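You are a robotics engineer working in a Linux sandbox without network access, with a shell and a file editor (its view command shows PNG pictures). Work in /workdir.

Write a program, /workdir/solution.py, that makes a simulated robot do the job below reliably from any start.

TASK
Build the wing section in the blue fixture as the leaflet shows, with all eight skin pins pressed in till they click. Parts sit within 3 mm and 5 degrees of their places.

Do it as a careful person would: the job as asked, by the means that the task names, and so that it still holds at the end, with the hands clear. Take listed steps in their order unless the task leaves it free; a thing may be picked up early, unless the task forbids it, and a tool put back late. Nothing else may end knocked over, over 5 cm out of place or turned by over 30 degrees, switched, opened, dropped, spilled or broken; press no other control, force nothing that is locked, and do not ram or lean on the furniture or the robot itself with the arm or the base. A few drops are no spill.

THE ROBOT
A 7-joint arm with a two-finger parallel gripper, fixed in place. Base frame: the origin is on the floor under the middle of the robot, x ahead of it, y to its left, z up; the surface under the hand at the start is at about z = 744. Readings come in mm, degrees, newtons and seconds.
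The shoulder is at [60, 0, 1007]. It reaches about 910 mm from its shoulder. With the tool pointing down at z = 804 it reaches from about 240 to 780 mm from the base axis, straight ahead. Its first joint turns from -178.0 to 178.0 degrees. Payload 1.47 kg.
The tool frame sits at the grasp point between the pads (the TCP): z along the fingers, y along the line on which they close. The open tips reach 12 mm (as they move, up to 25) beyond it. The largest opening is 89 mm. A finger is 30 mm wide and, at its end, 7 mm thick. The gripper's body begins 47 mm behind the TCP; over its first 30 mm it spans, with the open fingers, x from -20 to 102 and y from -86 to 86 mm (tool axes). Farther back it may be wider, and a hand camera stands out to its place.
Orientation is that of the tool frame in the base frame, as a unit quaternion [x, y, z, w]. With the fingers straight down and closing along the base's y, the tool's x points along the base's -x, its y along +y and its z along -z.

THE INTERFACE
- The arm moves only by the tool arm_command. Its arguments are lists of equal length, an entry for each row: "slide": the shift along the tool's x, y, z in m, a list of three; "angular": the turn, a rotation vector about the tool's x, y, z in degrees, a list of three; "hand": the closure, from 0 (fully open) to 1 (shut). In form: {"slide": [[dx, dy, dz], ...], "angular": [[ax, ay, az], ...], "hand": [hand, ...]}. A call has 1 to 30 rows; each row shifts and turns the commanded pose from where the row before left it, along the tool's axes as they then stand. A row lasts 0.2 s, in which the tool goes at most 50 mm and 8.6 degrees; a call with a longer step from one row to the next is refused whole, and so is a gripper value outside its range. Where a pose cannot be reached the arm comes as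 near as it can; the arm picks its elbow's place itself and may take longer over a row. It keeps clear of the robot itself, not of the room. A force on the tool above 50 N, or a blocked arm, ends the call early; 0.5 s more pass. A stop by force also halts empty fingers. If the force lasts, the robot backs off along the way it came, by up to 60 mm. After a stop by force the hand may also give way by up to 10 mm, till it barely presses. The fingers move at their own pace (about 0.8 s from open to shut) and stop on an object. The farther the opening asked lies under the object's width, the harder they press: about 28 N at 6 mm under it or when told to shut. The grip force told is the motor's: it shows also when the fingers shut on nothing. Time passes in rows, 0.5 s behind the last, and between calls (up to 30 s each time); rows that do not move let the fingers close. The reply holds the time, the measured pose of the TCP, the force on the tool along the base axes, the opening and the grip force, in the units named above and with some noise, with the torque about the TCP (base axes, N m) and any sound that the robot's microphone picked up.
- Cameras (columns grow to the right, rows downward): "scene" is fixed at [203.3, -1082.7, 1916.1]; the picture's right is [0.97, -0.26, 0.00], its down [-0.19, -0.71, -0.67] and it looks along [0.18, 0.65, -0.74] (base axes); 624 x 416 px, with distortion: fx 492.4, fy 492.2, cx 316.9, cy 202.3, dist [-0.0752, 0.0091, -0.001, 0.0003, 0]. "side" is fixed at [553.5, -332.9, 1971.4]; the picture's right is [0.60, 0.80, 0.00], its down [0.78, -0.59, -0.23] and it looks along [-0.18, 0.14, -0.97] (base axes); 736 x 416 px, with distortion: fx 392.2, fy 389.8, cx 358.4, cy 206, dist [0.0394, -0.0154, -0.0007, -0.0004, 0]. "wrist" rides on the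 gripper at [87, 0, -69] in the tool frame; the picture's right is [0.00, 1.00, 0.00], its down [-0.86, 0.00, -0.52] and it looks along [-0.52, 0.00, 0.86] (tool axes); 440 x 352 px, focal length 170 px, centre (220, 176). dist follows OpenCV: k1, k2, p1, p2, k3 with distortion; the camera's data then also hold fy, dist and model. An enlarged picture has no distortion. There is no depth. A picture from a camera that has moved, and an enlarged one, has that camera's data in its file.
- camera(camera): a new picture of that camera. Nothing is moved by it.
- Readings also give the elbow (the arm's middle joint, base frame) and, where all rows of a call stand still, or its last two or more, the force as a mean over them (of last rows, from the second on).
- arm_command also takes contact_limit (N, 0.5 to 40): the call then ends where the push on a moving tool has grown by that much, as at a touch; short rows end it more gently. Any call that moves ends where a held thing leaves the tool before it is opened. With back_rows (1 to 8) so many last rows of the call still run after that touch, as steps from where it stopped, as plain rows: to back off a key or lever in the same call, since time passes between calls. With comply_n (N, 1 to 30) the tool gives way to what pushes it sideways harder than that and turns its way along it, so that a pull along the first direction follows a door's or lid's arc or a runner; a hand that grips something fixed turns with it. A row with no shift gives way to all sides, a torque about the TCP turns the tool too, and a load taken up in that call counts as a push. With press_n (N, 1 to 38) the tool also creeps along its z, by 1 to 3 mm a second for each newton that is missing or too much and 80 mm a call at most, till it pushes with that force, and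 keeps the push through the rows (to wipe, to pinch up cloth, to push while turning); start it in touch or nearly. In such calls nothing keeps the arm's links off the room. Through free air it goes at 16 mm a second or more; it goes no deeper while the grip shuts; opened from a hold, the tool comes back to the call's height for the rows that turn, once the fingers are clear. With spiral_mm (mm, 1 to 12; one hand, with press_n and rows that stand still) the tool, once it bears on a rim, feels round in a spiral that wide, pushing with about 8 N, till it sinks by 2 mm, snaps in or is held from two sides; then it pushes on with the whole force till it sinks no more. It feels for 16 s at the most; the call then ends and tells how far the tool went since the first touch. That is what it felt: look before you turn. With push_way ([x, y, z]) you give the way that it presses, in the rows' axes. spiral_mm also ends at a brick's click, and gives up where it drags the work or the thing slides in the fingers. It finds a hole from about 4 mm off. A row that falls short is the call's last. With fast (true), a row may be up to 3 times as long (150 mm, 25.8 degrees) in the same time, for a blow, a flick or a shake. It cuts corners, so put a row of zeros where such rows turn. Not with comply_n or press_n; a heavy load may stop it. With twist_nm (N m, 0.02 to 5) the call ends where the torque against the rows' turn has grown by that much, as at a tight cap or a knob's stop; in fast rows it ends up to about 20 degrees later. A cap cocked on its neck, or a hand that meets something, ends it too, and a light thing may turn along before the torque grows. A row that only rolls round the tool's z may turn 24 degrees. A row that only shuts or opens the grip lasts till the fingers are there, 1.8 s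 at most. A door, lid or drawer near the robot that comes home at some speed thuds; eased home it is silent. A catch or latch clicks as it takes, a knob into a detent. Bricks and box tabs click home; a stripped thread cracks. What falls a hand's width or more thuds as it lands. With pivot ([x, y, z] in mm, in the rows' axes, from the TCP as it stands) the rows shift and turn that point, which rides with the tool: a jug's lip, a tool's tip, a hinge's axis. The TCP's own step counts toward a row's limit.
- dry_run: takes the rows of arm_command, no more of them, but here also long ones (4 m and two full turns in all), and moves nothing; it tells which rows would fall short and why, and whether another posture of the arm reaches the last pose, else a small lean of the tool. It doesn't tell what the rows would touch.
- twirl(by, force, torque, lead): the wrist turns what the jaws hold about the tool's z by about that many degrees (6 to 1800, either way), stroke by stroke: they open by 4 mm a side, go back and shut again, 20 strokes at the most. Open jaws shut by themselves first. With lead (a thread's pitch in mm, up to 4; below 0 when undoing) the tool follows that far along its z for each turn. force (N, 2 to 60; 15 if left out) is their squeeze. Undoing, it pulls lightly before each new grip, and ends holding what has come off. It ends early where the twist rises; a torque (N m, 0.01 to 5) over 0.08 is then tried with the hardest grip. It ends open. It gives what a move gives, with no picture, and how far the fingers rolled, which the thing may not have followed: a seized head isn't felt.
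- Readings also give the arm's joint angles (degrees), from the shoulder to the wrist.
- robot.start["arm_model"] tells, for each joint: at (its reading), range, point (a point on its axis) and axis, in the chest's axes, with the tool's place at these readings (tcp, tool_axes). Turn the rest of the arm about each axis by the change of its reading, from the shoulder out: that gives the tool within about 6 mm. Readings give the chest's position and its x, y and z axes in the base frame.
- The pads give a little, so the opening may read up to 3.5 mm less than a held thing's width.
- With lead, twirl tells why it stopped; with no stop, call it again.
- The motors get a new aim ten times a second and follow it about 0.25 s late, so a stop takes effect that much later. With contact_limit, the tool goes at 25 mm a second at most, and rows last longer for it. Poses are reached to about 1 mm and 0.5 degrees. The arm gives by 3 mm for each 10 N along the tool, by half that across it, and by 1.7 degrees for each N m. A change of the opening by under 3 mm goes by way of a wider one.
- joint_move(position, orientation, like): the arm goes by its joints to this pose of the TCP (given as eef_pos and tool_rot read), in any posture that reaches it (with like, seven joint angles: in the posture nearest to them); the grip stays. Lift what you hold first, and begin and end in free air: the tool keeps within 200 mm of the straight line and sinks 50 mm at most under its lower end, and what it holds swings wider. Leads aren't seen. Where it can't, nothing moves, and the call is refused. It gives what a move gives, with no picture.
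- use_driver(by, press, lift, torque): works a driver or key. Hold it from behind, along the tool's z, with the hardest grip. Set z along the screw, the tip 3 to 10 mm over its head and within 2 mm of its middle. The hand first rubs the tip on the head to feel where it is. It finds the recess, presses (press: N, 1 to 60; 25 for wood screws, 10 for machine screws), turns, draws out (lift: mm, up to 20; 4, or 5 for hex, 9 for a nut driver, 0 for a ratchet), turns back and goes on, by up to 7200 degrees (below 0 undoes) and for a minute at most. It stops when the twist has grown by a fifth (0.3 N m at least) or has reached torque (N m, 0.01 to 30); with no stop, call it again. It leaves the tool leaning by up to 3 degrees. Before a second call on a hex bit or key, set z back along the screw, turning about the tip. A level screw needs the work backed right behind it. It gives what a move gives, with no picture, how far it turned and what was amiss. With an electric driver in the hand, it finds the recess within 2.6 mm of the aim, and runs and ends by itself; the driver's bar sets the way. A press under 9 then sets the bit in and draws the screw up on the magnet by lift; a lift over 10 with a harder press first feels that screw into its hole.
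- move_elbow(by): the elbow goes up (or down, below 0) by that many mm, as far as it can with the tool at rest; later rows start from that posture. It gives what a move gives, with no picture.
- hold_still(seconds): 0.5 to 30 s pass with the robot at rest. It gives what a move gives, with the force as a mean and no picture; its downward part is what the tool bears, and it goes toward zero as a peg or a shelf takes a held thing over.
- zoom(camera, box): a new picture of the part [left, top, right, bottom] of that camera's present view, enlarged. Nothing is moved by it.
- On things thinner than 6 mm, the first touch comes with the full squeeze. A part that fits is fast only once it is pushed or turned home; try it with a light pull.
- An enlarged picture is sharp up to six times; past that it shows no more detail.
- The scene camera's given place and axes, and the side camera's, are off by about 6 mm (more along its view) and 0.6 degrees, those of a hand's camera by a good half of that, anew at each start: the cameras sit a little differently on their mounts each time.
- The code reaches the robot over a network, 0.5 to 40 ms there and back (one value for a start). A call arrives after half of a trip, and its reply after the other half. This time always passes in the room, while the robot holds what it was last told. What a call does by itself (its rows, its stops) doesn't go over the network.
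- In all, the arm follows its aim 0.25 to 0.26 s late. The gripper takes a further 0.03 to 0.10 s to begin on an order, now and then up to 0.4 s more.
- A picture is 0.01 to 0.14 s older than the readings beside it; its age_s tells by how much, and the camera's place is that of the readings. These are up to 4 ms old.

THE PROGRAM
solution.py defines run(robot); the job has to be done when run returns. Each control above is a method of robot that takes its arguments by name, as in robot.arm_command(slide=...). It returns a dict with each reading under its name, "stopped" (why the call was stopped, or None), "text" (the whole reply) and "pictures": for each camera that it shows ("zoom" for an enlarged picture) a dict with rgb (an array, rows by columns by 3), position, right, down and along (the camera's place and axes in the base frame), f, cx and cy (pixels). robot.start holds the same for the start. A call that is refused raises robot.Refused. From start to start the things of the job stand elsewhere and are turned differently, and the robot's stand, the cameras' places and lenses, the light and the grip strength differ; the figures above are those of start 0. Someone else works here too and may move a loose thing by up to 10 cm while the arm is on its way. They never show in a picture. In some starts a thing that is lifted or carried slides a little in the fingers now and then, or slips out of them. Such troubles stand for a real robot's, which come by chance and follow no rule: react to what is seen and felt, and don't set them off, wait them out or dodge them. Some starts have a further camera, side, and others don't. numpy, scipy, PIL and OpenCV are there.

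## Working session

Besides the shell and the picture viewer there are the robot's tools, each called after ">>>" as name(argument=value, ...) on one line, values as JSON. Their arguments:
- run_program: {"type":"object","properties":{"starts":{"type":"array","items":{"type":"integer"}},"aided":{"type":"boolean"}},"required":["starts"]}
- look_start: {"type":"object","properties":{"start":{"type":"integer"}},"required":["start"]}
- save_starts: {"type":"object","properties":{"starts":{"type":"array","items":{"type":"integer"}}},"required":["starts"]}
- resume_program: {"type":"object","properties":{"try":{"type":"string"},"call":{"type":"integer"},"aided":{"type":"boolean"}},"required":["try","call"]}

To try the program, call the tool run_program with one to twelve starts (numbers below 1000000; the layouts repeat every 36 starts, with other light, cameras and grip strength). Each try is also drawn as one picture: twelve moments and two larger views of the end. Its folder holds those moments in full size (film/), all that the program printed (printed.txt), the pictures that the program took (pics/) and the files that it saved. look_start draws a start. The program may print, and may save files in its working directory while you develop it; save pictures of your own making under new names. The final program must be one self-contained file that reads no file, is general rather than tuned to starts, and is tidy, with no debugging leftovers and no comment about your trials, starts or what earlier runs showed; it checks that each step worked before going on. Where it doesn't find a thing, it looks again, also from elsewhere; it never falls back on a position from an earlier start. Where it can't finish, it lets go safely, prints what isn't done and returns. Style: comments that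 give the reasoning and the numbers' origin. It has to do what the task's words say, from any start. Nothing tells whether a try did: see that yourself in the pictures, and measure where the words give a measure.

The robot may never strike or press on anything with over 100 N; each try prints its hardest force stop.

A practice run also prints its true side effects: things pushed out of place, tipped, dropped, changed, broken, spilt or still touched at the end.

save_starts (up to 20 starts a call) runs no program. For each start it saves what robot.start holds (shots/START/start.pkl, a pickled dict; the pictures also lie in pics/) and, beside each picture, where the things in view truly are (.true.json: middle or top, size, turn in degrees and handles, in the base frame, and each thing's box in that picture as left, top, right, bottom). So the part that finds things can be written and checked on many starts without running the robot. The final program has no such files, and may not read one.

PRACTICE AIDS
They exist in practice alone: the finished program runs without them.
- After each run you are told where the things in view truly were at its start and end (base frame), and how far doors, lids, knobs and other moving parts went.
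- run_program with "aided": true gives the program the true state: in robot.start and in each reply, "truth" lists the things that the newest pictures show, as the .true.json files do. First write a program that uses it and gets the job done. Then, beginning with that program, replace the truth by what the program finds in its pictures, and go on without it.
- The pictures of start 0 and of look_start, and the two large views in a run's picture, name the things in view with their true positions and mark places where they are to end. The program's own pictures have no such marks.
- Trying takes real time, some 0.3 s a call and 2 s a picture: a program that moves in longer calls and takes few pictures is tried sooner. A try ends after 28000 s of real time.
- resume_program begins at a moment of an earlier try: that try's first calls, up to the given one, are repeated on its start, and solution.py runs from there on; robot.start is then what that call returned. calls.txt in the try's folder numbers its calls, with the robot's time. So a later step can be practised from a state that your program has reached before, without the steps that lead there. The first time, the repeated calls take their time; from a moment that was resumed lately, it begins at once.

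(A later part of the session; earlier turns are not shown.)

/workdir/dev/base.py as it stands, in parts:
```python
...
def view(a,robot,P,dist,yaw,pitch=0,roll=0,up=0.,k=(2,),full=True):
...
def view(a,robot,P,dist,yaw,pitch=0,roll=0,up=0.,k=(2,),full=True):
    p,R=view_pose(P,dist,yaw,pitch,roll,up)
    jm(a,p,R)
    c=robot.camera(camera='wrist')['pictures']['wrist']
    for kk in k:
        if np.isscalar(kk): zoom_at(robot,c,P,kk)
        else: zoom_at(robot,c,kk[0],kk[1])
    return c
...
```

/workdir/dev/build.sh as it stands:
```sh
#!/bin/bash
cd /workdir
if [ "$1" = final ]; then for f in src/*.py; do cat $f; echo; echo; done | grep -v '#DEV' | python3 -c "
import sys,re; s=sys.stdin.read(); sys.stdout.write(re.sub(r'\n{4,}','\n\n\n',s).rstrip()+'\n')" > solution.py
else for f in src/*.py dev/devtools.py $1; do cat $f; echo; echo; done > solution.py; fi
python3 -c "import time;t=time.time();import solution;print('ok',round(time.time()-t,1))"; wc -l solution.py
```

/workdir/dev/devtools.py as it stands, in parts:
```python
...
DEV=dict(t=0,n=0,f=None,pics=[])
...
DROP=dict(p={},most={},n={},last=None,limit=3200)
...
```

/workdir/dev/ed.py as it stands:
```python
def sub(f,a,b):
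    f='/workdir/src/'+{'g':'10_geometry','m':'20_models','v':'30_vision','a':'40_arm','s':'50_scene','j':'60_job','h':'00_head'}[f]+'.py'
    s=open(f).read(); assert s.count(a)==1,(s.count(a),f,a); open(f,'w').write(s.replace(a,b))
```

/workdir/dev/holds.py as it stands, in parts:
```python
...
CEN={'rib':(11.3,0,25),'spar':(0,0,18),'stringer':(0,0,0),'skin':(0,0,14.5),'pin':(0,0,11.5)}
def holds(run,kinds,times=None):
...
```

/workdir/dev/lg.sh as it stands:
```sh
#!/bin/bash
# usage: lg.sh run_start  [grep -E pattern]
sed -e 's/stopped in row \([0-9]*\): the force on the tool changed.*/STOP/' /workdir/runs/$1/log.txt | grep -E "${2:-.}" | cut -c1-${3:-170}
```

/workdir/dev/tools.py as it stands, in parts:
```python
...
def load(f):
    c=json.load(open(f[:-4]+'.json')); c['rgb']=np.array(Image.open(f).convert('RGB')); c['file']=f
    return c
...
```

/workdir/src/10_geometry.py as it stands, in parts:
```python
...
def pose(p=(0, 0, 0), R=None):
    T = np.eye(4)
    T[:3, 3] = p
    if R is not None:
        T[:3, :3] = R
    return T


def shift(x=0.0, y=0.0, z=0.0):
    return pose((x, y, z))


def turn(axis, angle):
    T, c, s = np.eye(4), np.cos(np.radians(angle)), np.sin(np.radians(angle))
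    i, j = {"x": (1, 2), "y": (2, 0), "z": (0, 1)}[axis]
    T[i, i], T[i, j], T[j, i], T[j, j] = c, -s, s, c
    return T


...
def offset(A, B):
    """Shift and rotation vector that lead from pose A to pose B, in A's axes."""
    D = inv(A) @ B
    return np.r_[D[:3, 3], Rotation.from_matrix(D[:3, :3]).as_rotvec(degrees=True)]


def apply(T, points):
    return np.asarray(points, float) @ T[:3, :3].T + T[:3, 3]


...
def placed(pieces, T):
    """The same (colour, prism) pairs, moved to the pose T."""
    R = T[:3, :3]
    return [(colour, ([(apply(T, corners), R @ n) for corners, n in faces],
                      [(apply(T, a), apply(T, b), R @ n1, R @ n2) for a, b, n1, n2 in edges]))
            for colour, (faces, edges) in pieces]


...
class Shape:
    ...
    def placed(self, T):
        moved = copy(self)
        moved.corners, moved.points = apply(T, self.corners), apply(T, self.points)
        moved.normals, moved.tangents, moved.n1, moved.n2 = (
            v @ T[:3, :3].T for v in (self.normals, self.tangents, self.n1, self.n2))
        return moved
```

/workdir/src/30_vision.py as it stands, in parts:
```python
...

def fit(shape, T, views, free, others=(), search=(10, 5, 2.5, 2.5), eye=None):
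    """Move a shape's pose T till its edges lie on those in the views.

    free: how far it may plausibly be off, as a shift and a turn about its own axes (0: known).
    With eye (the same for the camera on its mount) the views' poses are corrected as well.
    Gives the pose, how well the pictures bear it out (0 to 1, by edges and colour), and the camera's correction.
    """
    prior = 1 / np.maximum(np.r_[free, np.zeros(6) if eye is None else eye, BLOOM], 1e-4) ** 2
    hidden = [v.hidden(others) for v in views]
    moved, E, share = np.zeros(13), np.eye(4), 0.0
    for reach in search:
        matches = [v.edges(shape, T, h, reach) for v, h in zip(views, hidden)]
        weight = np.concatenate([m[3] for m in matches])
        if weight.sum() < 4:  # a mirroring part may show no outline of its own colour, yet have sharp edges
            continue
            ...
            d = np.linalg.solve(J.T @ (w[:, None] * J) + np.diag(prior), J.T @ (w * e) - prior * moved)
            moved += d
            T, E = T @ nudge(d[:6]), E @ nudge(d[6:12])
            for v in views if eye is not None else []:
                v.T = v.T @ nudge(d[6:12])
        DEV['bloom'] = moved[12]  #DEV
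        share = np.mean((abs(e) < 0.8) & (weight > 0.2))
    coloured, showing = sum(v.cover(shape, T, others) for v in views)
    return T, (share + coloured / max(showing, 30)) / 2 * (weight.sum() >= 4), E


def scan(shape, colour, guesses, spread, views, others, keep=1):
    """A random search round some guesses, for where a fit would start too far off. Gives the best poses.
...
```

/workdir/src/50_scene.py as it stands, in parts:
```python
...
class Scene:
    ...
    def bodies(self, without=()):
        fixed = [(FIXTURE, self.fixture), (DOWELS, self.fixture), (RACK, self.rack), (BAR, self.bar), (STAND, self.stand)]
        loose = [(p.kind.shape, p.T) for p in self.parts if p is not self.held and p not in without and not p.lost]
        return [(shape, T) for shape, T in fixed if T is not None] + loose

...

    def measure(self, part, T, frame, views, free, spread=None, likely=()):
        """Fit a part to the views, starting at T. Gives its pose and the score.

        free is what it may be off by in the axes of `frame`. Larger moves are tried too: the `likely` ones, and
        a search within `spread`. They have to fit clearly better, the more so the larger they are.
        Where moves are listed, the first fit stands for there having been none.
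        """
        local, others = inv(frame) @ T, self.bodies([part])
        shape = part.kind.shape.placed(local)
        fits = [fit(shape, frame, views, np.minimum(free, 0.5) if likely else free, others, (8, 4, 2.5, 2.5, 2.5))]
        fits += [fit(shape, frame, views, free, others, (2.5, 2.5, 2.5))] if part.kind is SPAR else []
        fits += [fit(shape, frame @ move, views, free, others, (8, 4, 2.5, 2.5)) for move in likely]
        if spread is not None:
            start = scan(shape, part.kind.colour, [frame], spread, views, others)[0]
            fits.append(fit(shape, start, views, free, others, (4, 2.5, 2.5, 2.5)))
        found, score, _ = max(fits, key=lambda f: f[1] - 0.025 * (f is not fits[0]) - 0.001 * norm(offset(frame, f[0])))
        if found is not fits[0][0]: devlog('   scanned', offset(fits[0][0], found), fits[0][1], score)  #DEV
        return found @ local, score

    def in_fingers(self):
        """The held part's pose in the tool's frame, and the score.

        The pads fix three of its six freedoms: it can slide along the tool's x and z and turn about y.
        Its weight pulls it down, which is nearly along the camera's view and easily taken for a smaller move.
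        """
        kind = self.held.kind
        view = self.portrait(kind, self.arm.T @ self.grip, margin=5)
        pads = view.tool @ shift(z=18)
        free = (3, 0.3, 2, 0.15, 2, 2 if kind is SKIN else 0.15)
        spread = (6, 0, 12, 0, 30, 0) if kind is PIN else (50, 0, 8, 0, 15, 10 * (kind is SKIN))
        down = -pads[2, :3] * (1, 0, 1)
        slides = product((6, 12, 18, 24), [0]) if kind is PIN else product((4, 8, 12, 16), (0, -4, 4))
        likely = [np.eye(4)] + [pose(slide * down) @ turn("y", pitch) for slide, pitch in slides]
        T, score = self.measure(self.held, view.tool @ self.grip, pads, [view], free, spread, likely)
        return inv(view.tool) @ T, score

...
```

```bash
cd /workdir; export OMP_NUM_THREADS=1 OPENBLAS_NUM_THREADS=1; cat > dev/z9.py <<'E'
exec(open('dev/holds.py').read().split("CASES=")[0])
import os
out=[]; half=int(sys.argv[1])
runs=sorted(os.path.basename(d) for b in ('020','025','028','029','030','031','032','037') for d in glob.glob(f'runs/{b}_*'))[half::2]
for run in runs:
  try:
    for t,v,sc,pads,before0,c,score,err,tilt in holds(run,('stringer',)):
        part=sc.held; kind=part.kind; others=sc.bodies([part])
        if norm(c-apply(before0,CEN[kind.name]))>3.5: continue
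        for s in (0,4,7):
            before=shift(z=s)@before0; local=inv(pads)@before; shape=kind.shape.placed(local)
            free=(3,0.3,2,0.15,2,0.15); down=-pads[2,:3]*(1,0,1)
            F=[]
            def add(tag,*a):
                DEV['bloom']=0; f=fit(*a); T=f[0]@local
                F.append(dict(tag=tag,d=offset(pads,f[0]),score=f[1],bloom=DEV['bloom'],err=T[:3,:3].T@(c-apply(T,CEN[kind.name]))))
            add('first',shape,pads,[v],np.minimum(free,.5),others,(8,4,2.5,2.5,2.5))
            for sl,p in [(0,0)]+list(product((4,8,12,16),(0,-4,4))): add(sl,shape,pads@pose(sl*down)@turn('y',p),[v],free,others,(8,4,2.5,2.5))
            add('scan',shape,scan(shape,kind.colour,[pads],(50,0,8,0,15,0),[v],others)[0],[v],free,others,(4,2.5,2.5,2.5))
            out.append(dict(run=run,t=t,s=s,F=F))
  except Exception as e: print(run,e)
pickle.dump(out,open(f'dev/strfits{half}.pkl','wb'))
E
python3 dev/z9.py 0 & python3 dev/z9.py 1; wait
cat > dev/za.py <<'E'
import pickle,numpy as np
from numpy.linalg import norm
O=pickle.load(open('dev/strfits0.pkl','rb'))+pickle.load(open('dev/strfits1.pkl','rb'))
def ev(name,pen):
    s='%-16s'%name
    for k in (0,4,7):
        e=np.array([max(o['F'],key=lambda f:f['score']-0.025*(f is not o['F'][0])-0.001*norm(f['d'])-pen(f))['err'][2] for o in O if o['s']==k])
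        s+=f"slide {k}: n {len(e)} mean {e.mean():.1f} too low>4:{(e>4).sum()} >9:{(e>9).sum()} too high>4:{(e<-4).sum()} | "
    print(s)
ev('now',lambda f:0)
ev('first',lambda f:9*(f['tag']!='first'))
for a in (.05,.1,.2,.3): ev(f'quad {a}',lambda f:a*f['bloom']**2)
for a in (.05,.1,.2,.3): ev(f'quadc {a}',lambda f:a*(f['bloom']+.14)**2)
for a,c in ((.1,0),(.2,0),(.3,.1)): ev(f'pos {a} {c}',lambda f:a*max(0,f['bloom']-c))
for a in (.1,.2): ev(f'absc {a}',lambda f:a*abs(f['bloom']+.14))
E
python3 dev/za.py
```

```text
now             slide 0: n 154 mean 1.5 too low>4:19 >9:11 too high>4:0 | slide 4: n 154 mean 0.5 too low>4:28 >9:13 too high>4:16 | slide 7: n 154 mean -0.1 too low>4:30 >9:0 too high>4:37 | 
first           slide 0: n 154 mean 0.2 too low>4:0 >9:0 too high>4:0 | slide 4: n 154 mean -3.7 too low>4:0 >9:0 too high>4:47 | slide 7: n 154 mean -6.7 too low>4:0 >9:0 too high>4:151 | 
quad 0.05       slide 0: n 154 mean 0.5 too low>4:4 >9:0 too high>4:0 | slide 4: n 154 mean 0.7 too low>4:16 >9:1 too high>4:5 | slide 7: n 154 mean 0.9 too low>4:19 >9:0 too high>4:5 | 
quad 0.1        slide 0: n 154 mean 0.6 too low>4:4 >9:0 too high>4:0 | slide 4: n 154 mean 1.1 too low>4:12 >9:1 too high>4:1 | slide 7: n 154 mean 1.3 too low>4:15 >9:0 too high>4:4 | 
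quad 0.2        slide 0: n 154 mean 0.8 too low>4:4 >9:0 too high>4:0 | slide 4: n 154 mean 1.4 too low>4:11 >9:0 too high>4:0 | slide 7: n 154 mean 1.4 too low>4:12 >9:0 too high>4:3 | 
quad 0.3        slide 0: n 154 mean 0.9 too low>4:6 >9:0 too high>4:0 | slide 4: n 154 mean 1.4 too low>4:10 >9:0 too high>4:0 | slide 7: n 154 mean 1.3 too low>4:9 >9:0 too high>4:4 | 
quadc 0.05      slide 0: n 154 mean 0.5 too low>4:2 >9:0 too high>4:0 | slide 4: n 154 mean -0.4 too low>4:7 >9:1 too high>4:9 | slide 7: n 154 mean -0.0 too low>4:10 >9:0 too high>4:6 | 
quadc 0.1       slide 0: n 154 mean 0.4 too low>4:2 >9:0 too high>4:0 | slide 4: n 154 mean -0.0 too low>4:3 >9:1 too high>4:3 | slide 7: n 154 mean -0.1 too low>4:4 >9:0 too high>4:4 | 
quadc 0.2       slide 0: n 154 mean 0.4 too low>4:1 >9:0 too high>4:0 | slide 4: n 154 mean -0.1 too low>4:0 >9:0 too high>4:1 | slide 7: n 154 mean -0.2 too low>4:2 >9:0 too high>4:7 | 
quadc 0.3       slide 0: n 154 mean 0.4 too low>4:1 >9:0 too high>4:0 | slide 4: n 154 mean -0.1 too low>4:0 >9:0 too high>4:2 | slide 7: n 154 mean -0.2 too low>4:1 >9:0 too high>4:6 | 
pos 0.1 0       slide 0: n 154 mean 0.4 too low>4:1 >9:0 too high>4:0 | slide 4: n 154 mean -1.7 too low>4:1 >9:1 too high>4:22 | slide 7: n 154 mean -1.9 too low>4:1 >9:0 too high>4:42 | 
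pos 0.2 0       slide 0: n 154 mean 0.3 too low>4:1 >9:0 too high>4:0 | slide 4: n 154 mean -1.9 too low>4:0 >9:0 too high>4:22 | slide 7: n 154 mean -2.0 too low>4:1 >9:0 too high>4:42 | 
pos 0.3 0.1     slide 0: n 154 mean 0.4 too low>4:1 >9:0 too high>4:0 | slide 4: n 154 mean -1.5 too low>4:0 >9:0 too high>4:20 | slide 7: n 154 mean -1.6 too low>4:1 >9:0 too high>4:39 | 
absc 0.1        slide 0: n 154 mean 0.4 too low>4:1 >9:0 too high>4:0 | slide 4: n 154 mean -0.1 too low>4:1 >9:1 too high>4:1 | slide 7: n 154 mean -0.2 too low>4:1 >9:0 too high>4:5 | 
absc 0.2        slide 0: n 154 mean 0.4 too low>4:1 >9:0 too high>4:0 | slide 4: n 154 mean 0.1 too low>4:1 >9:0 too high>4:0 | slide 7: n 154 mean 0.1 too low>4:2 >9:0 too high>4:5 | 
```

```bash
cd /workdir; export OMP_NUM_THREADS=1 OPENBLAS_NUM_THREADS=1; python3 - <<'E'
exec(open('dev/ed.py').read())
sub('v','search=(10, 5, 2.5, 2.5), eye=None):','search=(10, 5, 2.5, 2.5), eye=None, bloom=None):')
sub('v','''the views' poses are corrected as well.
''','''the views' poses are corrected as well.
    With bloom (the fattening that this outline is known to have) a fit scores less if it needs another.
''')
sub('v','''    return T, (share + coloured / max(showing, 30)) / 2 * (weight.sum() >= 4), E''',
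'''    doubt = 0 if bloom is None else 0.2 * (moved[12] - bloom) ** 2
    return T, (share + coloured / max(showing, 30)) / 2 * (weight.sum() >= 4) - doubt, E''')
sub('s','spread=None, likely=()):','spread=None, likely=(), bloom=None):')
sub('s','''        fits = [fit(shape, frame, views, np.minimum(free, 0.5) if likely else free, others, (8, 4, 2.5, 2.5, 2.5))]
        fits += [fit(shape, frame, views, free, others, (2.5, 2.5, 2.5))] if part.kind is SPAR else []
        fits += [fit(shape, frame @ move, views, free, others, (8, 4, 2.5, 2.5)) for move in likely]
        if spread is not None:
            start = scan(shape, part.kind.colour, [frame], spread, views, others)[0]
            fits.append(fit(shape, start, views, free, others, (4, 2.5, 2.5, 2.5)))
''','''        tries = [(frame, np.minimum(free, 0.5) if likely else free, (8, 4, 2.5, 2.5, 2.5))]
        tries += [(frame, free, (2.5, 2.5, 2.5))] if part.kind is SPAR else []
        tries += [(frame @ move, free, (8, 4, 2.5, 2.5)) for move in likely]
        if spread is not None:
            tries.append((scan(shape, part.kind.colour, [frame], spread, views, others)[0], free, (4, 2.5, 2.5, 2.5)))
        fits = [fit(shape, start, views, slack, others, search, bloom=bloom) for start, slack, search in tries]
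''')
sub('s','''        T, score = self.measure(self.held, view.tool @ self.grip, pads, [view], free, spread, likely)
''','''        # Only its width tells how far down a stringer is (0.09 pixels a mm); its outline measures 0.14 pixels lean.
        bloom = -0.14 if kind is STRINGER else None
        T, score = self.measure(self.held, view.tool @ self.grip, pads, [view], free, spread, likely, bloom)
''')
E
cat > dev/x_edge.py <<'E'
DROP['last']='stringer'; DROP['limit']=520
E
dev/build.sh dev/x_edge.py
```

```text
ok 0.4
2046 solution.py
```

>>> run_program(starts=[35,71,107,143,63,99], aided=true)

```text
start 35: the program ran to its end; ended at 264 s after 207 calls; force stops 0; side effects: none; picture: runs/038_start35/film.png
truly, at the start (base frame, mm): wing rib middle [452.0, 238.0, 773.0], turned -90.0 degrees; wing rib middle [452.0, 204.0, 773.0], turned -90.0 degrees; wing rib middle [452.0, 170.0, 773.0], turned -90.0 degrees; wing rib middle [452.0, 136.0, 773.0], turned -90.0 degrees; wing rib middle [452.0, 102.0, 773.0], turned -90.0 degrees; wing spar middle [266.0, -354.0, 758.0], turned -88.0 degrees; stringer middle [407.0, 285.0, 746.0], turned -176.0 degrees; wing spar middle [419.0, -268.0, 758.0], turned -7.0 degrees; stringer middle [419.0, 396.0, 746.0], turned -30.0 degrees; skin panel middle [447.0, -450.0, 754.0], turned -4.0 degrees; skin pin middle [324.0, -552.0, 771.0], turned 0.0 degrees; skin pin middle [360.0, -552.0, 771.0], turned 0.0 degrees; skin pin middle [396.0, -552.0, 771.0], turned 0.0 degrees; skin pin middle [432.0, -552.0, 771.0], turned 0.0 degrees; skin pin middle [468.0, -552.0, 771.0], turned 0.0 degrees; skin pin middle [504.0, -552.0, 771.0], turned 0.0 degrees
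truly, at the end (base frame, mm): wing rib middle [463.0, 1.0, 777.0], turned -90.0 degrees; wing rib middle [463.0, -47.0, 777.0], turned -90.0 degrees; wing rib middle [463.0, -95.0, 777.0], turned -90.0 degrees; wing rib middle [463.0, -143.0, 777.0], turned -90.0 degrees; wing rib middle [463.0, -191.0, 777.0], turned -90.0 degrees; wing spar middle [511.0, -95.0, 784.0], turned -90.0 degrees; stringer middle [471.0, -95.0, 796.0], turned 90.0 degrees; wing spar middle [391.0, -95.0, 784.0], turned 90.0 degrees; stringer middle [431.0, -96.0, 796.0], turned -90.0 degrees; skin panel middle [447.0, -450.0, 754.0], turned -4.0 degrees; skin pin middle [324.0, -552.0, 771.0], turned 0.0 degrees; skin pin middle [360.0, -552.0, 771.0], turned 0.0 degrees; skin pin middle [396.0, -552.0, 771.0], turned 0.0 degrees; skin pin middle [432.0, -552.0, 771.0], turned 0.0 degrees; skin pin middle [468.0, -552.0, 771.0], turned 0.0 degrees; skin pin middle [504.0, -552.0, 771.0], turned 0.0 degrees
Not in place: 1 x skin, 8 x pin

start 71: the program ran to its end; ended at 267 s after 207 calls; force stops 0; side effects: none; picture: runs/038_start71/film.png
truly, at the start (base frame, mm): wing rib middle [452.0, 238.0, 773.0], turned -90.0 degrees; wing rib middle [452.0, 204.0, 773.0], turned -90.0 degrees; wing rib middle [452.0, 170.0, 773.0], turned -90.0 degrees; wing rib middle [452.0, 136.0, 773.0], turned -90.0 degrees; wing rib middle [452.0, 102.0, 773.0], turned -90.0 degrees; wing spar middle [266.0, -354.0, 758.0], turned -88.0 degrees; stringer middle [407.0, 285.0, 746.0], turned -176.0 degrees; wing spar middle [419.0, -268.0, 758.0], turned -7.0 degrees; stringer middle [419.0, 396.0, 746.0], turned -30.0 degrees; skin panel middle [447.0, -450.0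, 754.0], turned -4.0 degrees; skin pin middle [324.0, -552.0, 771.0], turned 0.0 degrees; skin pin middle [360.0, -552.0, 771.0], turned 0.0 degrees; skin pin middle [396.0, -552.0, 771.0], turned 0.0 degrees; skin pin middle [432.0, -552.0, 771.0], turned 0.0 degrees; skin pin middle [468.0, -552.0, 771.0], turned 0.0 degrees; skin pin middle [504.0, -552.0, 771.0], turned 0.0 degrees
truly, at the end (base frame, mm): wing rib middle [463.0, 1.0, 777.0], turned -90.0 degrees; wing rib middle [463.0, -47.0, 777.0], turned -90.0 degrees; wing rib middle [463.0, -95.0, 777.0], turned -90.0 degrees; wing rib middle [463.0, -143.0, 777.0], turned -90.0 degrees; wing rib middle [462.0, -191.0, 777.0], turned -90.0 degrees; wing spar middle [510.0, -95.0, 784.0], turned -90.0 degrees; stringer middle [470.0, -96.0, 796.0], turned 90.0 degrees; wing spar middle [390.0, -95.0, 784.0], turned 90.0 degrees; stringer middle [430.0, -96.0, 796.0], turned -90.0 degrees; skin panel middle [447.0, -450.0, 754.0], turned -4.0 degrees; skin pin middle [324.0, -552.0, 771.0], turned 0.0 degrees; skin pin middle [360.0, -552.0, 771.0], turned 0.0 degrees; skin pin middle [396.0, -552.0, 771.0], turned 0.0 degrees; skin pin middle [432.0, -552.0, 771.0], turned 0.0 degrees; skin pin middle [468.0, -552.0, 771.0], turned 0.0 degrees; skin pin middle [504.0, -552.0, 771.0], turned 0.0 degrees
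Not in place: 1 x skin, 8 x pin

start 107: the program ran to its end; ended at 267 s after 207 calls; force stops 0; side effects: none; picture: runs/038_start107/film.png
truly, at the start (base frame, mm): wing rib middle [452.0, 238.0, 773.0], turned -90.0 degrees; wing rib middle [452.0, 204.0, 773.0], turned -90.0 degrees; wing rib middle [452.0, 170.0, 773.0], turned -90.0 degrees; wing rib middle [452.0, 136.0, 773.0], turned -90.0 degrees; wing rib middle [452.0, 102.0, 773.0], turned -90.0 degrees; wing spar middle [266.0, -354.0, 758.0], turned -88.0 degrees; stringer middle [407.0, 285.0, 746.0], turned -176.0 degrees; wing spar middle [419.0, -268.0, 758.0], turned -7.0 degrees; stringer middle [419.0, 396.0, 746.0], turned -30.0 degrees; skin panel middle [447.0, -450.0, 754.0], turned -4.0 degrees; skin pin middle [324.0, -552.0, 771.0], turned 0.0 degrees; skin pin middle [360.0, -552.0, 771.0], turned 0.0 degrees; skin pin middle [396.0, -552.0, 771.0], turned 0.0 degrees; skin pin middle [432.0, -552.0, 771.0], turned 0.0 degrees; skin pin middle [468.0, -552.0, 771.0], turned 0.0 degrees; skin pin middle [504.0, -552.0, 771.0], turned 0.0 degrees
truly, at the end (base frame, mm): wing rib middle [463.0, 1.0, 777.0], turned -90.0 degrees; wing rib middle [463.0, -47.0, 777.0], turned -90.0 degrees; wing rib middle [463.0, -95.0, 777.0], turned -90.0 degrees; wing rib middle [463.0, -143.0, 777.0], turned -90.0 degrees; wing rib middle [463.0, -191.0, 777.0], turned -90.0 degrees; wing spar middle [511.0, -95.0, 784.0], turned -90.0 degrees; stringer middle [471.0, -95.0, 796.0], turned 90.0 degrees; wing spar middle [391.0, -95.0, 784.0], turned 90.0 degrees; stringer middle [430.0, -95.0, 796.0], turned -90.0 degrees; skin panel middle [447.0, -450.0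, 754.0], turned -4.0 degrees; skin pin middle [324.0, -552.0, 771.0], turned 0.0 degrees; skin pin middle [360.0, -552.0, 771.0], turned 0.0 degrees; skin pin middle [396.0, -552.0, 771.0], turned 0.0 degrees; skin pin middle [432.0, -552.0, 771.0], turned 0.0 degrees; skin pin middle [468.0, -552.0, 771.0], turned 0.0 degrees; skin pin middle [504.0, -552.0, 771.0], turned 0.0 degrees
Not in place: 1 x skin, 8 x pin

start 143: the program ran to its end; ended at 358 s after 278 calls; force stops 0; side effects: none; picture: runs/038_start143/film.png
truly, at the start (base frame, mm): wing rib middle [452.0, 238.0, 773.0], turned -90.0 degrees; wing rib middle [452.0, 204.0, 773.0], turned -90.0 degrees; wing rib middle [452.0, 170.0, 773.0], turned -90.0 degrees; wing rib middle [452.0, 136.0, 773.0], turned -90.0 degrees; wing rib middle [452.0, 102.0, 773.0], turned -90.0 degrees; wing spar middle [266.0, -354.0, 758.0], turned -88.0 degrees; stringer middle [407.0, 285.0, 746.0], turned -176.0 degrees; wing spar middle [419.0, -268.0, 758.0], turned -7.0 degrees; stringer middle [419.0, 396.0, 746.0], turned -30.0 degrees; skin panel middle [447.0, -450.0, 754.0], turned -4.0 degrees; skin pin middle [324.0, -552.0, 771.0], turned 0.0 degrees; skin pin middle [360.0, -552.0, 771.0], turned 0.0 degrees; skin pin middle [396.0, -552.0, 771.0], turned 0.0 degrees; skin pin middle [432.0, -552.0, 771.0], turned 0.0 degrees; skin pin middle [468.0, -552.0, 771.0], turned 0.0 degrees; skin pin middle [504.0, -552.0, 771.0], turned 0.0 degrees
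truly, at the end (base frame, mm): wing rib middle [463.0, 1.0, 777.0], turned -90.0 degrees; wing rib middle [462.0, -47.0, 777.0], turned -90.0 degrees; wing rib middle [462.0, -95.0, 777.0], turned -90.0 degrees; wing rib middle [462.0, -143.0, 777.0], turned -90.0 degrees; wing rib middle [462.0, -191.0, 777.0], turned -90.0 degrees; wing spar middle [510.0, -94.0, 784.0], turned -90.0 degrees; stringer middle [470.0, -94.0, 796.0], turned 90.0 degrees; wing spar middle [390.0, -95.0, 784.0], turned 90.0 degrees; stringer middle [430.0, -95.0, 796.0], turned -90.0 degrees; skin panel middle [447.0, -450.0, 754.0], turned -4.0 degrees; skin pin middle [324.0, -552.0, 771.0], turned 0.0 degrees; skin pin middle [360.0, -552.0, 771.0], turned 0.0 degrees; skin pin middle [396.0, -552.0, 771.0], turned 0.0 degrees; skin pin middle [432.0, -552.0, 771.0], turned 0.0 degrees; skin pin middle [468.0, -552.0, 771.0], turned 0.0 degrees; skin pin middle [504.0, -552.0, 771.0], turned 0.0 degrees
Trying again: stopped on the way: the held thing left the tool; the commanded pose is now the measured one
Trying again: the stringer slipped out of the fingers
Not in place: 1 x skin, 8 x pin

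start 63: the program ran to its end; ended at 260 s after 204 calls; force stops 0; side effects: none; picture: runs/038_start63/film.png
truly, at the start (base frame, mm): wing rib middle [223.0, 559.0, 773.0], turned -45.0 degrees; wing rib middle [247.0, 535.0, 773.0], turned -45.0 degrees; wing rib middle [271.0, 511.0, 773.0], turned -45.0 degrees; wing rib middle [295.0, 487.0, 773.0], turned -45.0 degrees; wing rib middle [315.0, 459.0, 773.0], turned -45.0 degrees; wing spar middle [573.0, 181.0, 758.0], turned 44.0 degrees; stringer middle [149.0, 621.0, 746.0], turned 63.0 degrees; wing spar middle [598.0, 135.0, 758.0], turned 49.0 degrees; stringer middle [45.0, 652.0, 746.0], turned 52.0 degrees; skin panel middle [706.0, 82.0, 754.0], turned 40.0 degrees; skin pin middle [690.0, -91.0, 771.0], turned 45.0 degrees; skin pin middle [716.0, -65.0, 771.0], turned 45.0 degrees; skin pin middle [741.0, -40.0, 771.0], turned 45.0 degrees; skin pin middle [767.0, -14.0, 771.0], turned 45.0 degrees; skin pin middle [792.0, 11.0, 771.0], turned 45.0 degrees; skin pin middle [817.0, 37.0, 771.0], turned 45.0 degrees
truly, at the end (base frame, mm): wing rib middle [398.0, 398.0, 777.0], turned -45.0 degrees; wing rib middle [431.0, 365.0, 777.0], turned -45.0 degrees; wing rib middle [465.0, 331.0, 777.0], turned -45.0 degrees; wing rib middle [499.0, 297.0, 777.0], turned -45.0 degrees; wing rib middle [533.0, 263.0, 777.0], turned -45.0 degrees; wing spar middle [414.0, 279.0, 784.0], turned 135.0 degrees; stringer middle [471.0, 336.0, 796.0], turned -45.0 degrees; wing spar middle [499.0, 364.0, 784.0], turned -45.0 degrees; stringer middle [443.0, 307.0, 796.0], turned -45.0 degrees; skin panel middle [706.0, 82.0, 754.0], turned 40.0 degrees; skin pin middle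 [690.0, -91.0, 771.0], turned 45.0 degrees; skin pin middle [716.0, -65.0, 771.0], turned 45.0 degrees; skin pin middle [741.0, -40.0, 771.0], turned 45.0 degrees; skin pin middle [767.0, -14.0, 771.0], turned 45.0 degrees; skin pin middle [792.0, 11.0, 771.0], turned 45.0 degrees; skin pin middle [817.0, 37.0, 771.0], turned 45.0 degrees
Not in place: 1 x skin, 8 x pin

start 99: the program ran to its end; ended at 311 s after 248 calls; force stops 0; side effects: none; picture: runs/038_start99/film.png
truly, at the start (base frame, mm): wing rib middle [223.0, 559.0, 773.0], turned -45.0 degrees; wing rib middle [247.0, 535.0, 773.0], turned -45.0 degrees; wing rib middle [271.0, 511.0, 773.0], turned -45.0 degrees; wing rib middle [295.0, 487.0, 773.0], turned -45.0 degrees; wing rib middle [315.0, 459.0, 773.0], turned -45.0 degrees; wing spar middle [573.0, 181.0, 758.0], turned 44.0 degrees; stringer middle [149.0, 621.0, 746.0], turned 63.0 degrees; wing spar middle [598.0, 135.0, 758.0], turned 49.0 degrees; stringer middle [45.0, 652.0, 746.0], turned 52.0 degrees; skin panel middle [706.0, 82.0, 754.0], turned 40.0 degrees; skin pin middle [690.0, -91.0, 771.0], turned 45.0 degrees; skin pin middle [716.0, -65.0, 771.0], turned 45.0 degrees; skin pin middle [741.0, -40.0, 771.0], turned 45.0 degrees; skin pin middle [767.0, -14.0, 771.0], turned 45.0 degrees; skin pin middle [792.0, 11.0, 771.0], turned 45.0 degrees; skin pin middle [817.0, 37.0, 771.0], turned 45.0 degrees
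truly, at the end (base frame, mm): wing rib middle [397.0, 399.0, 777.0], turned -45.0 degrees; wing rib middle [431.0, 365.0, 777.0], turned -45.0 degrees; wing rib middle [465.0, 331.0, 777.0], turned -45.0 degrees; wing rib middle [499.0, 297.0, 777.0], turned -45.0 degrees; wing rib middle [533.0, 263.0, 777.0], turned -45.0 degrees; wing spar middle [414.0, 280.0, 784.0], turned 135.0 degrees; stringer middle [470.0, 336.0, 796.0], turned -45.0 degrees; wing spar middle [499.0, 365.0, 784.0], turned -45.0 degrees; stringer middle [443.0, 307.0, 796.0], turned -45.0 degrees; skin panel middle [706.0, 82.0, 754.0], turned 40.0 degrees; skin pin middle [690.0, -91.0, 771.0], turned 45.0 degrees; skin pin middle [716.0, -65.0, 771.0], turned 45.0 degrees; skin pin middle [741.0, -40.0, 771.0], turned 45.0 degrees; skin pin middle [767.0, -14.0, 771.0], turned 45.0 degrees; skin pin middle [792.0, 11.0, 771.0], turned 45.0 degrees; skin pin middle [817.0, 37.0, 771.0], turned 45.0 degrees
Trying again: the rib slipped out of the fingers
Not in place: 1 x skin, 8 x pin
```

```bash
cd /workdir; for s in 35 71 107 143; do echo == $s; dev/lg.sh 038_start$s "search pol|hover spar|plan spar|hunt|SETBACK|route|REFUSED" 150; done; for s in 63 99 35 71; do echo == $s; dev/lg.sh 038_start$s . 130 | awk '/plan stringer/{f=1} f' | grep -E "hold|scanned|truth| in " | grep -A1 hold | grep truth | awk '{printf "%s ", $5} END{print ""}'; done
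```

```text
== 35
27.5 search polished 0.91, -31, -173, -12 , 0.6, -168, -158, -12 , 0.48, 102, -189, -12 , 0.38, 134, -191, -12  
34.9 search polished 0.9, -184, -259, -12 , 0.55, -189, -126, -12 , 0.37, -180, -396, -12  
161.2 plan spar -184. -259. -12  grip -24. -0. 35  z 0. 0. -1  w 14 roll 0 slant 0 open 28 cost 0.50
164.9 hover spar -0.41 0.39 -0.12 0. 0.02 -0.03 0.96
185.8 plan spar -31. -173. -12  grip 24. 0. 44  z 0. -0. -1  w 14 roll 0 slant 0 open 28 cost 2.00
189.4 hover spar -0.09 -0.32 0.15 0. 0.02 0. 0.99
== 71
26.3 search polished 0.9, -31, -173, -12 , 0.62, -167, -158, -12 , 0.46, 106, -189, -12 , 0.29, -35, -148, -12  
33.6 search polished 0.83, -185, -259, -12 , 0.53, -189, -127, -12 , 0.35, -181, -398, -12  
164.0 plan spar -185. -259. -12  grip -24. -0. 35  z 0. 0. -1  w 14 roll 0 slant 0 open 28 cost 0.50
167.8 hover spar -0.12 -0.62 0. -0. 0. -0.06 0.97
189.0 plan spar -31. -173. -12  grip 24. 0. 44  z 0. -0. -1  w 14 roll 0 slant 0 open 28 cost 2.00
192.6 hover spar -0.16 -0.08 0. 0.01 -0.01 -0.08 0.99
== 107
25.7 search polished 0.91, -31, -173, -12 , 0.61, -168, -158, -12 , 0.47, 104, -189, -12 , 0.34, 85, -180, -12  
32.6 search polished 0.88, -184, -259, -12 , 0.51, -182, -126, -12 , 0.35, -180, -397, -12  
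161.9 plan spar -184. -259. -12  grip -24. -0. 35  z 0. 0. -1  w 14 roll 0 slant 0 open 28 cost 0.50
167.0 hover spar 0.29 0.41 -0.14 -0. 0.01 -0.01 0.95
188.1 plan spar -31. -173. -12  grip 24. 0. 44  z 0. -0. -1  w 14 roll 0 slant 0 open 28 cost 2.00
191.7 hover spar 0.06 -0.72 -0.06 -0. -0.01 -0.03 1.00
== 143
25.7 search polished 0.9, -31, -173, -12 , 0.6, -168, -158, -12 , 0.47, 85, -186, -12 , 0.46, 103, -189, -12  
33.0 search polished 0.81, -184, -259, -12 , 0.43, -184, -121, -12 , 0.41, -195, -393, -12  
164.2 plan spar -184. -259. -12  grip -24. -0. 35  z 0. 0. -1  w 14 roll 0 slant 0 open 28 cost 0.50
169.3 hover spar -0.35 -0.26 0.12 0. -0.01 -0.01 0.96
191.5 plan spar -31. -173. -12  grip 24. 0. 44  z 0. -0. -1  w 14 roll 0 slant 0 open 28 cost 2.00
195.1 hover spar -0.22 -0.2 0.03 0. 0. -0.07 0.97
253.8 SETBACK stopped on the way: the held thing left the tool; the commanded pose is now the measured one
278.5 hunt stringer 25.18 356.37 10.85 -0.23 -0.04 0.97 0.90
289.2 hunt stringer 24.79 356.76 9.78 -0.19 -0. 0.98 0.88
300.6 SETBACK the stringer slipped out of the fingers
326.8 hunt stringer 24.08 355.2 9.99 -0.2 -0.01 0.98 0.85
== 63
0.58 0.42 0.52 0.29 0.59 0.29 
== 99
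0.74 0.71 0.9 0.63 0.69 0.63 
== 35
-0.5 -0.52 -0.67 -0.35 -0.91 -0.27 
== 71
-0.22 0.06 -0.42 -1.25 -1.19 -0.99 
```

```bash
cd /workdir; dev/lg.sh 038_start143 . 170 | awk '$1>240' | grep -v blob | head -70
```

```text
240.5 seated stringer -0.7 -0.14 0.38 1.53 0.2 0.07 0.85
240.5  truth-est -0.27 0.27 0.31 90.00 0
240.5 plan stringer -31. 491. -6  grip -24. -0. 21  z 0. 0. -1  w 12 roll 0 slant 0 open 26 cost 0.61
243.8 hover stringer 0.1 -0.09 -0.01 0. -0. 0.01 0.80
243.8  truth-est -0.07 0.1 0.67 -30.00 0
249.1 grasped 11.80 0.3 0.2 -0.2 -0.81 0. 0.85 0. 0.08 -0. 
249.1 hold 0.33 -0.04 0.06 -0. -0.12 0.02 0.72
249.1  truth-est 0.28 -0.25 0.47 -30.00 0
253.8  TEXT 'heard: thud', 'stopped: the held thing left the tool; the commanded pose is now the measured one' 
253.8 SETBACK stopped on the way: the held thing left the tool; the commanded pose is now the measured one
267.7  flat 0.08 0.68 0.73 -0.44 0.52 
278.5  flat 0.59 0.90 -0.23 -0.04 0.97 
278.5 hunt stringer 25.18 356.37 10.85 -0.23 -0.04 0.97 0.90
278.5  truth-est 0.71 -0.02 -1.09 -51.00 11
289.2  flat 0.63 0.88 -0.19 -0. 0.98 
289.2 hunt stringer 24.79 356.76 9.78 -0.19 -0. 0.98 0.88
289.2  truth-est -0.04 0.28 -0.11 -51.00 11
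289.2 plan stringer 25. 357. 10  grip -24. 0. 21  z 0. -0. -1  w 12 roll 0 slant 11 open 26 cost 4.04
293.2 hover stringer -0.14 -0.24 0.06 0.04 0.11 0.05 0.97
293.2  truth-est 0.1 0.51 -0.17 -51.00 11
298.3 grasped 12.10 -1.5 0.4 -0.1 -1.12 0. 0.73 0. 0.24 -0. 
298.3  scanned -1.41 -0.06 2.78 -0. -0.97 0.07 0.85 0.89
298.3 hold -1.35 -0.14 2.94 -0. -0.85 0.07 0.89
298.3  truth-est 2.12 -0.13 3.08 -51.00 11
300.6  TEXT 'stopped in row 4: the held thing left the tool; the commanded pose is now the measured one' 
300.6 SETBACK the stringer slipped out of the fingers
315.8  flat 0.66 0.86 -0.19 -0. 0.98 
326.8  flat 0.62 0.85 -0.2 -0.01 0.98 
326.8 hunt stringer 24.08 355.2 9.99 -0.2 -0.01 0.98 0.85
326.8  truth-est -0.09 0.26 -0.26 -52.00 11
326.8 plan stringer 24. 355. 10  grip -24. -0. 21  z 0. 0. -1  w 12 roll 0 slant 12 open 26 cost 5.08
330.6 hover stringer -0.68 0.7 0.03 -0.03 -0.11 0.06 0.97
330.6  truth-est 0.59 -0.44 -0.29 -52.00 11
335.8 grasped 12.10 0.7 0.2 -0.7 0.33 0. 0.68 -0. 0.26 0. 
335.8 hold -0. -0.15 0.04 -0. -0.03 0.07 0.87
335.8  truth-est 0.96 -0.17 -0.89 -52.00 11
340.8 hold -0.53 -0.01 0.03 -0. 0.08 -0.02 0.91
340.8  truth-est 0.43 0.08 0.12 -90.00 1
345.4 hold -0.25 0.09 0.08 0. -0.31 -0.05 0.97
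345.4  truth-est 0.55 0.17 -0.48 -90.00 0
345.4 in 0, 0 -0.6 -0.3 1.17 0.08 -0.6 0.19 short 0 -1. 0. 0.1 True
351.4 seated stringer -0.04 0.04 -0.12 1.03 -0.16 0.09 0.90
351.4  truth-est -0. -0.15 0.83 -90.00 0
352.6 seated stringer -0.74 -0.05 0.21 -1.07 0.02 0.06 0.92
352.6  truth-est -0.23 0.16 0.49 90.00 0
353.8 seated stringer -0.19 0.02 0.43 1.04 -0.12 0.09 0.89
353.8  truth-est 0.14 -0.14 0.27 -90.00 0
```

```bash
cd /workdir; cp -r src old/src_2000; dev/build.sh final; cp solution.py old/solution_final_2000.py; dev/build.sh
```

```text
ok 0.9
1955 solution.py
ok 0.5
2043 solution.py
```

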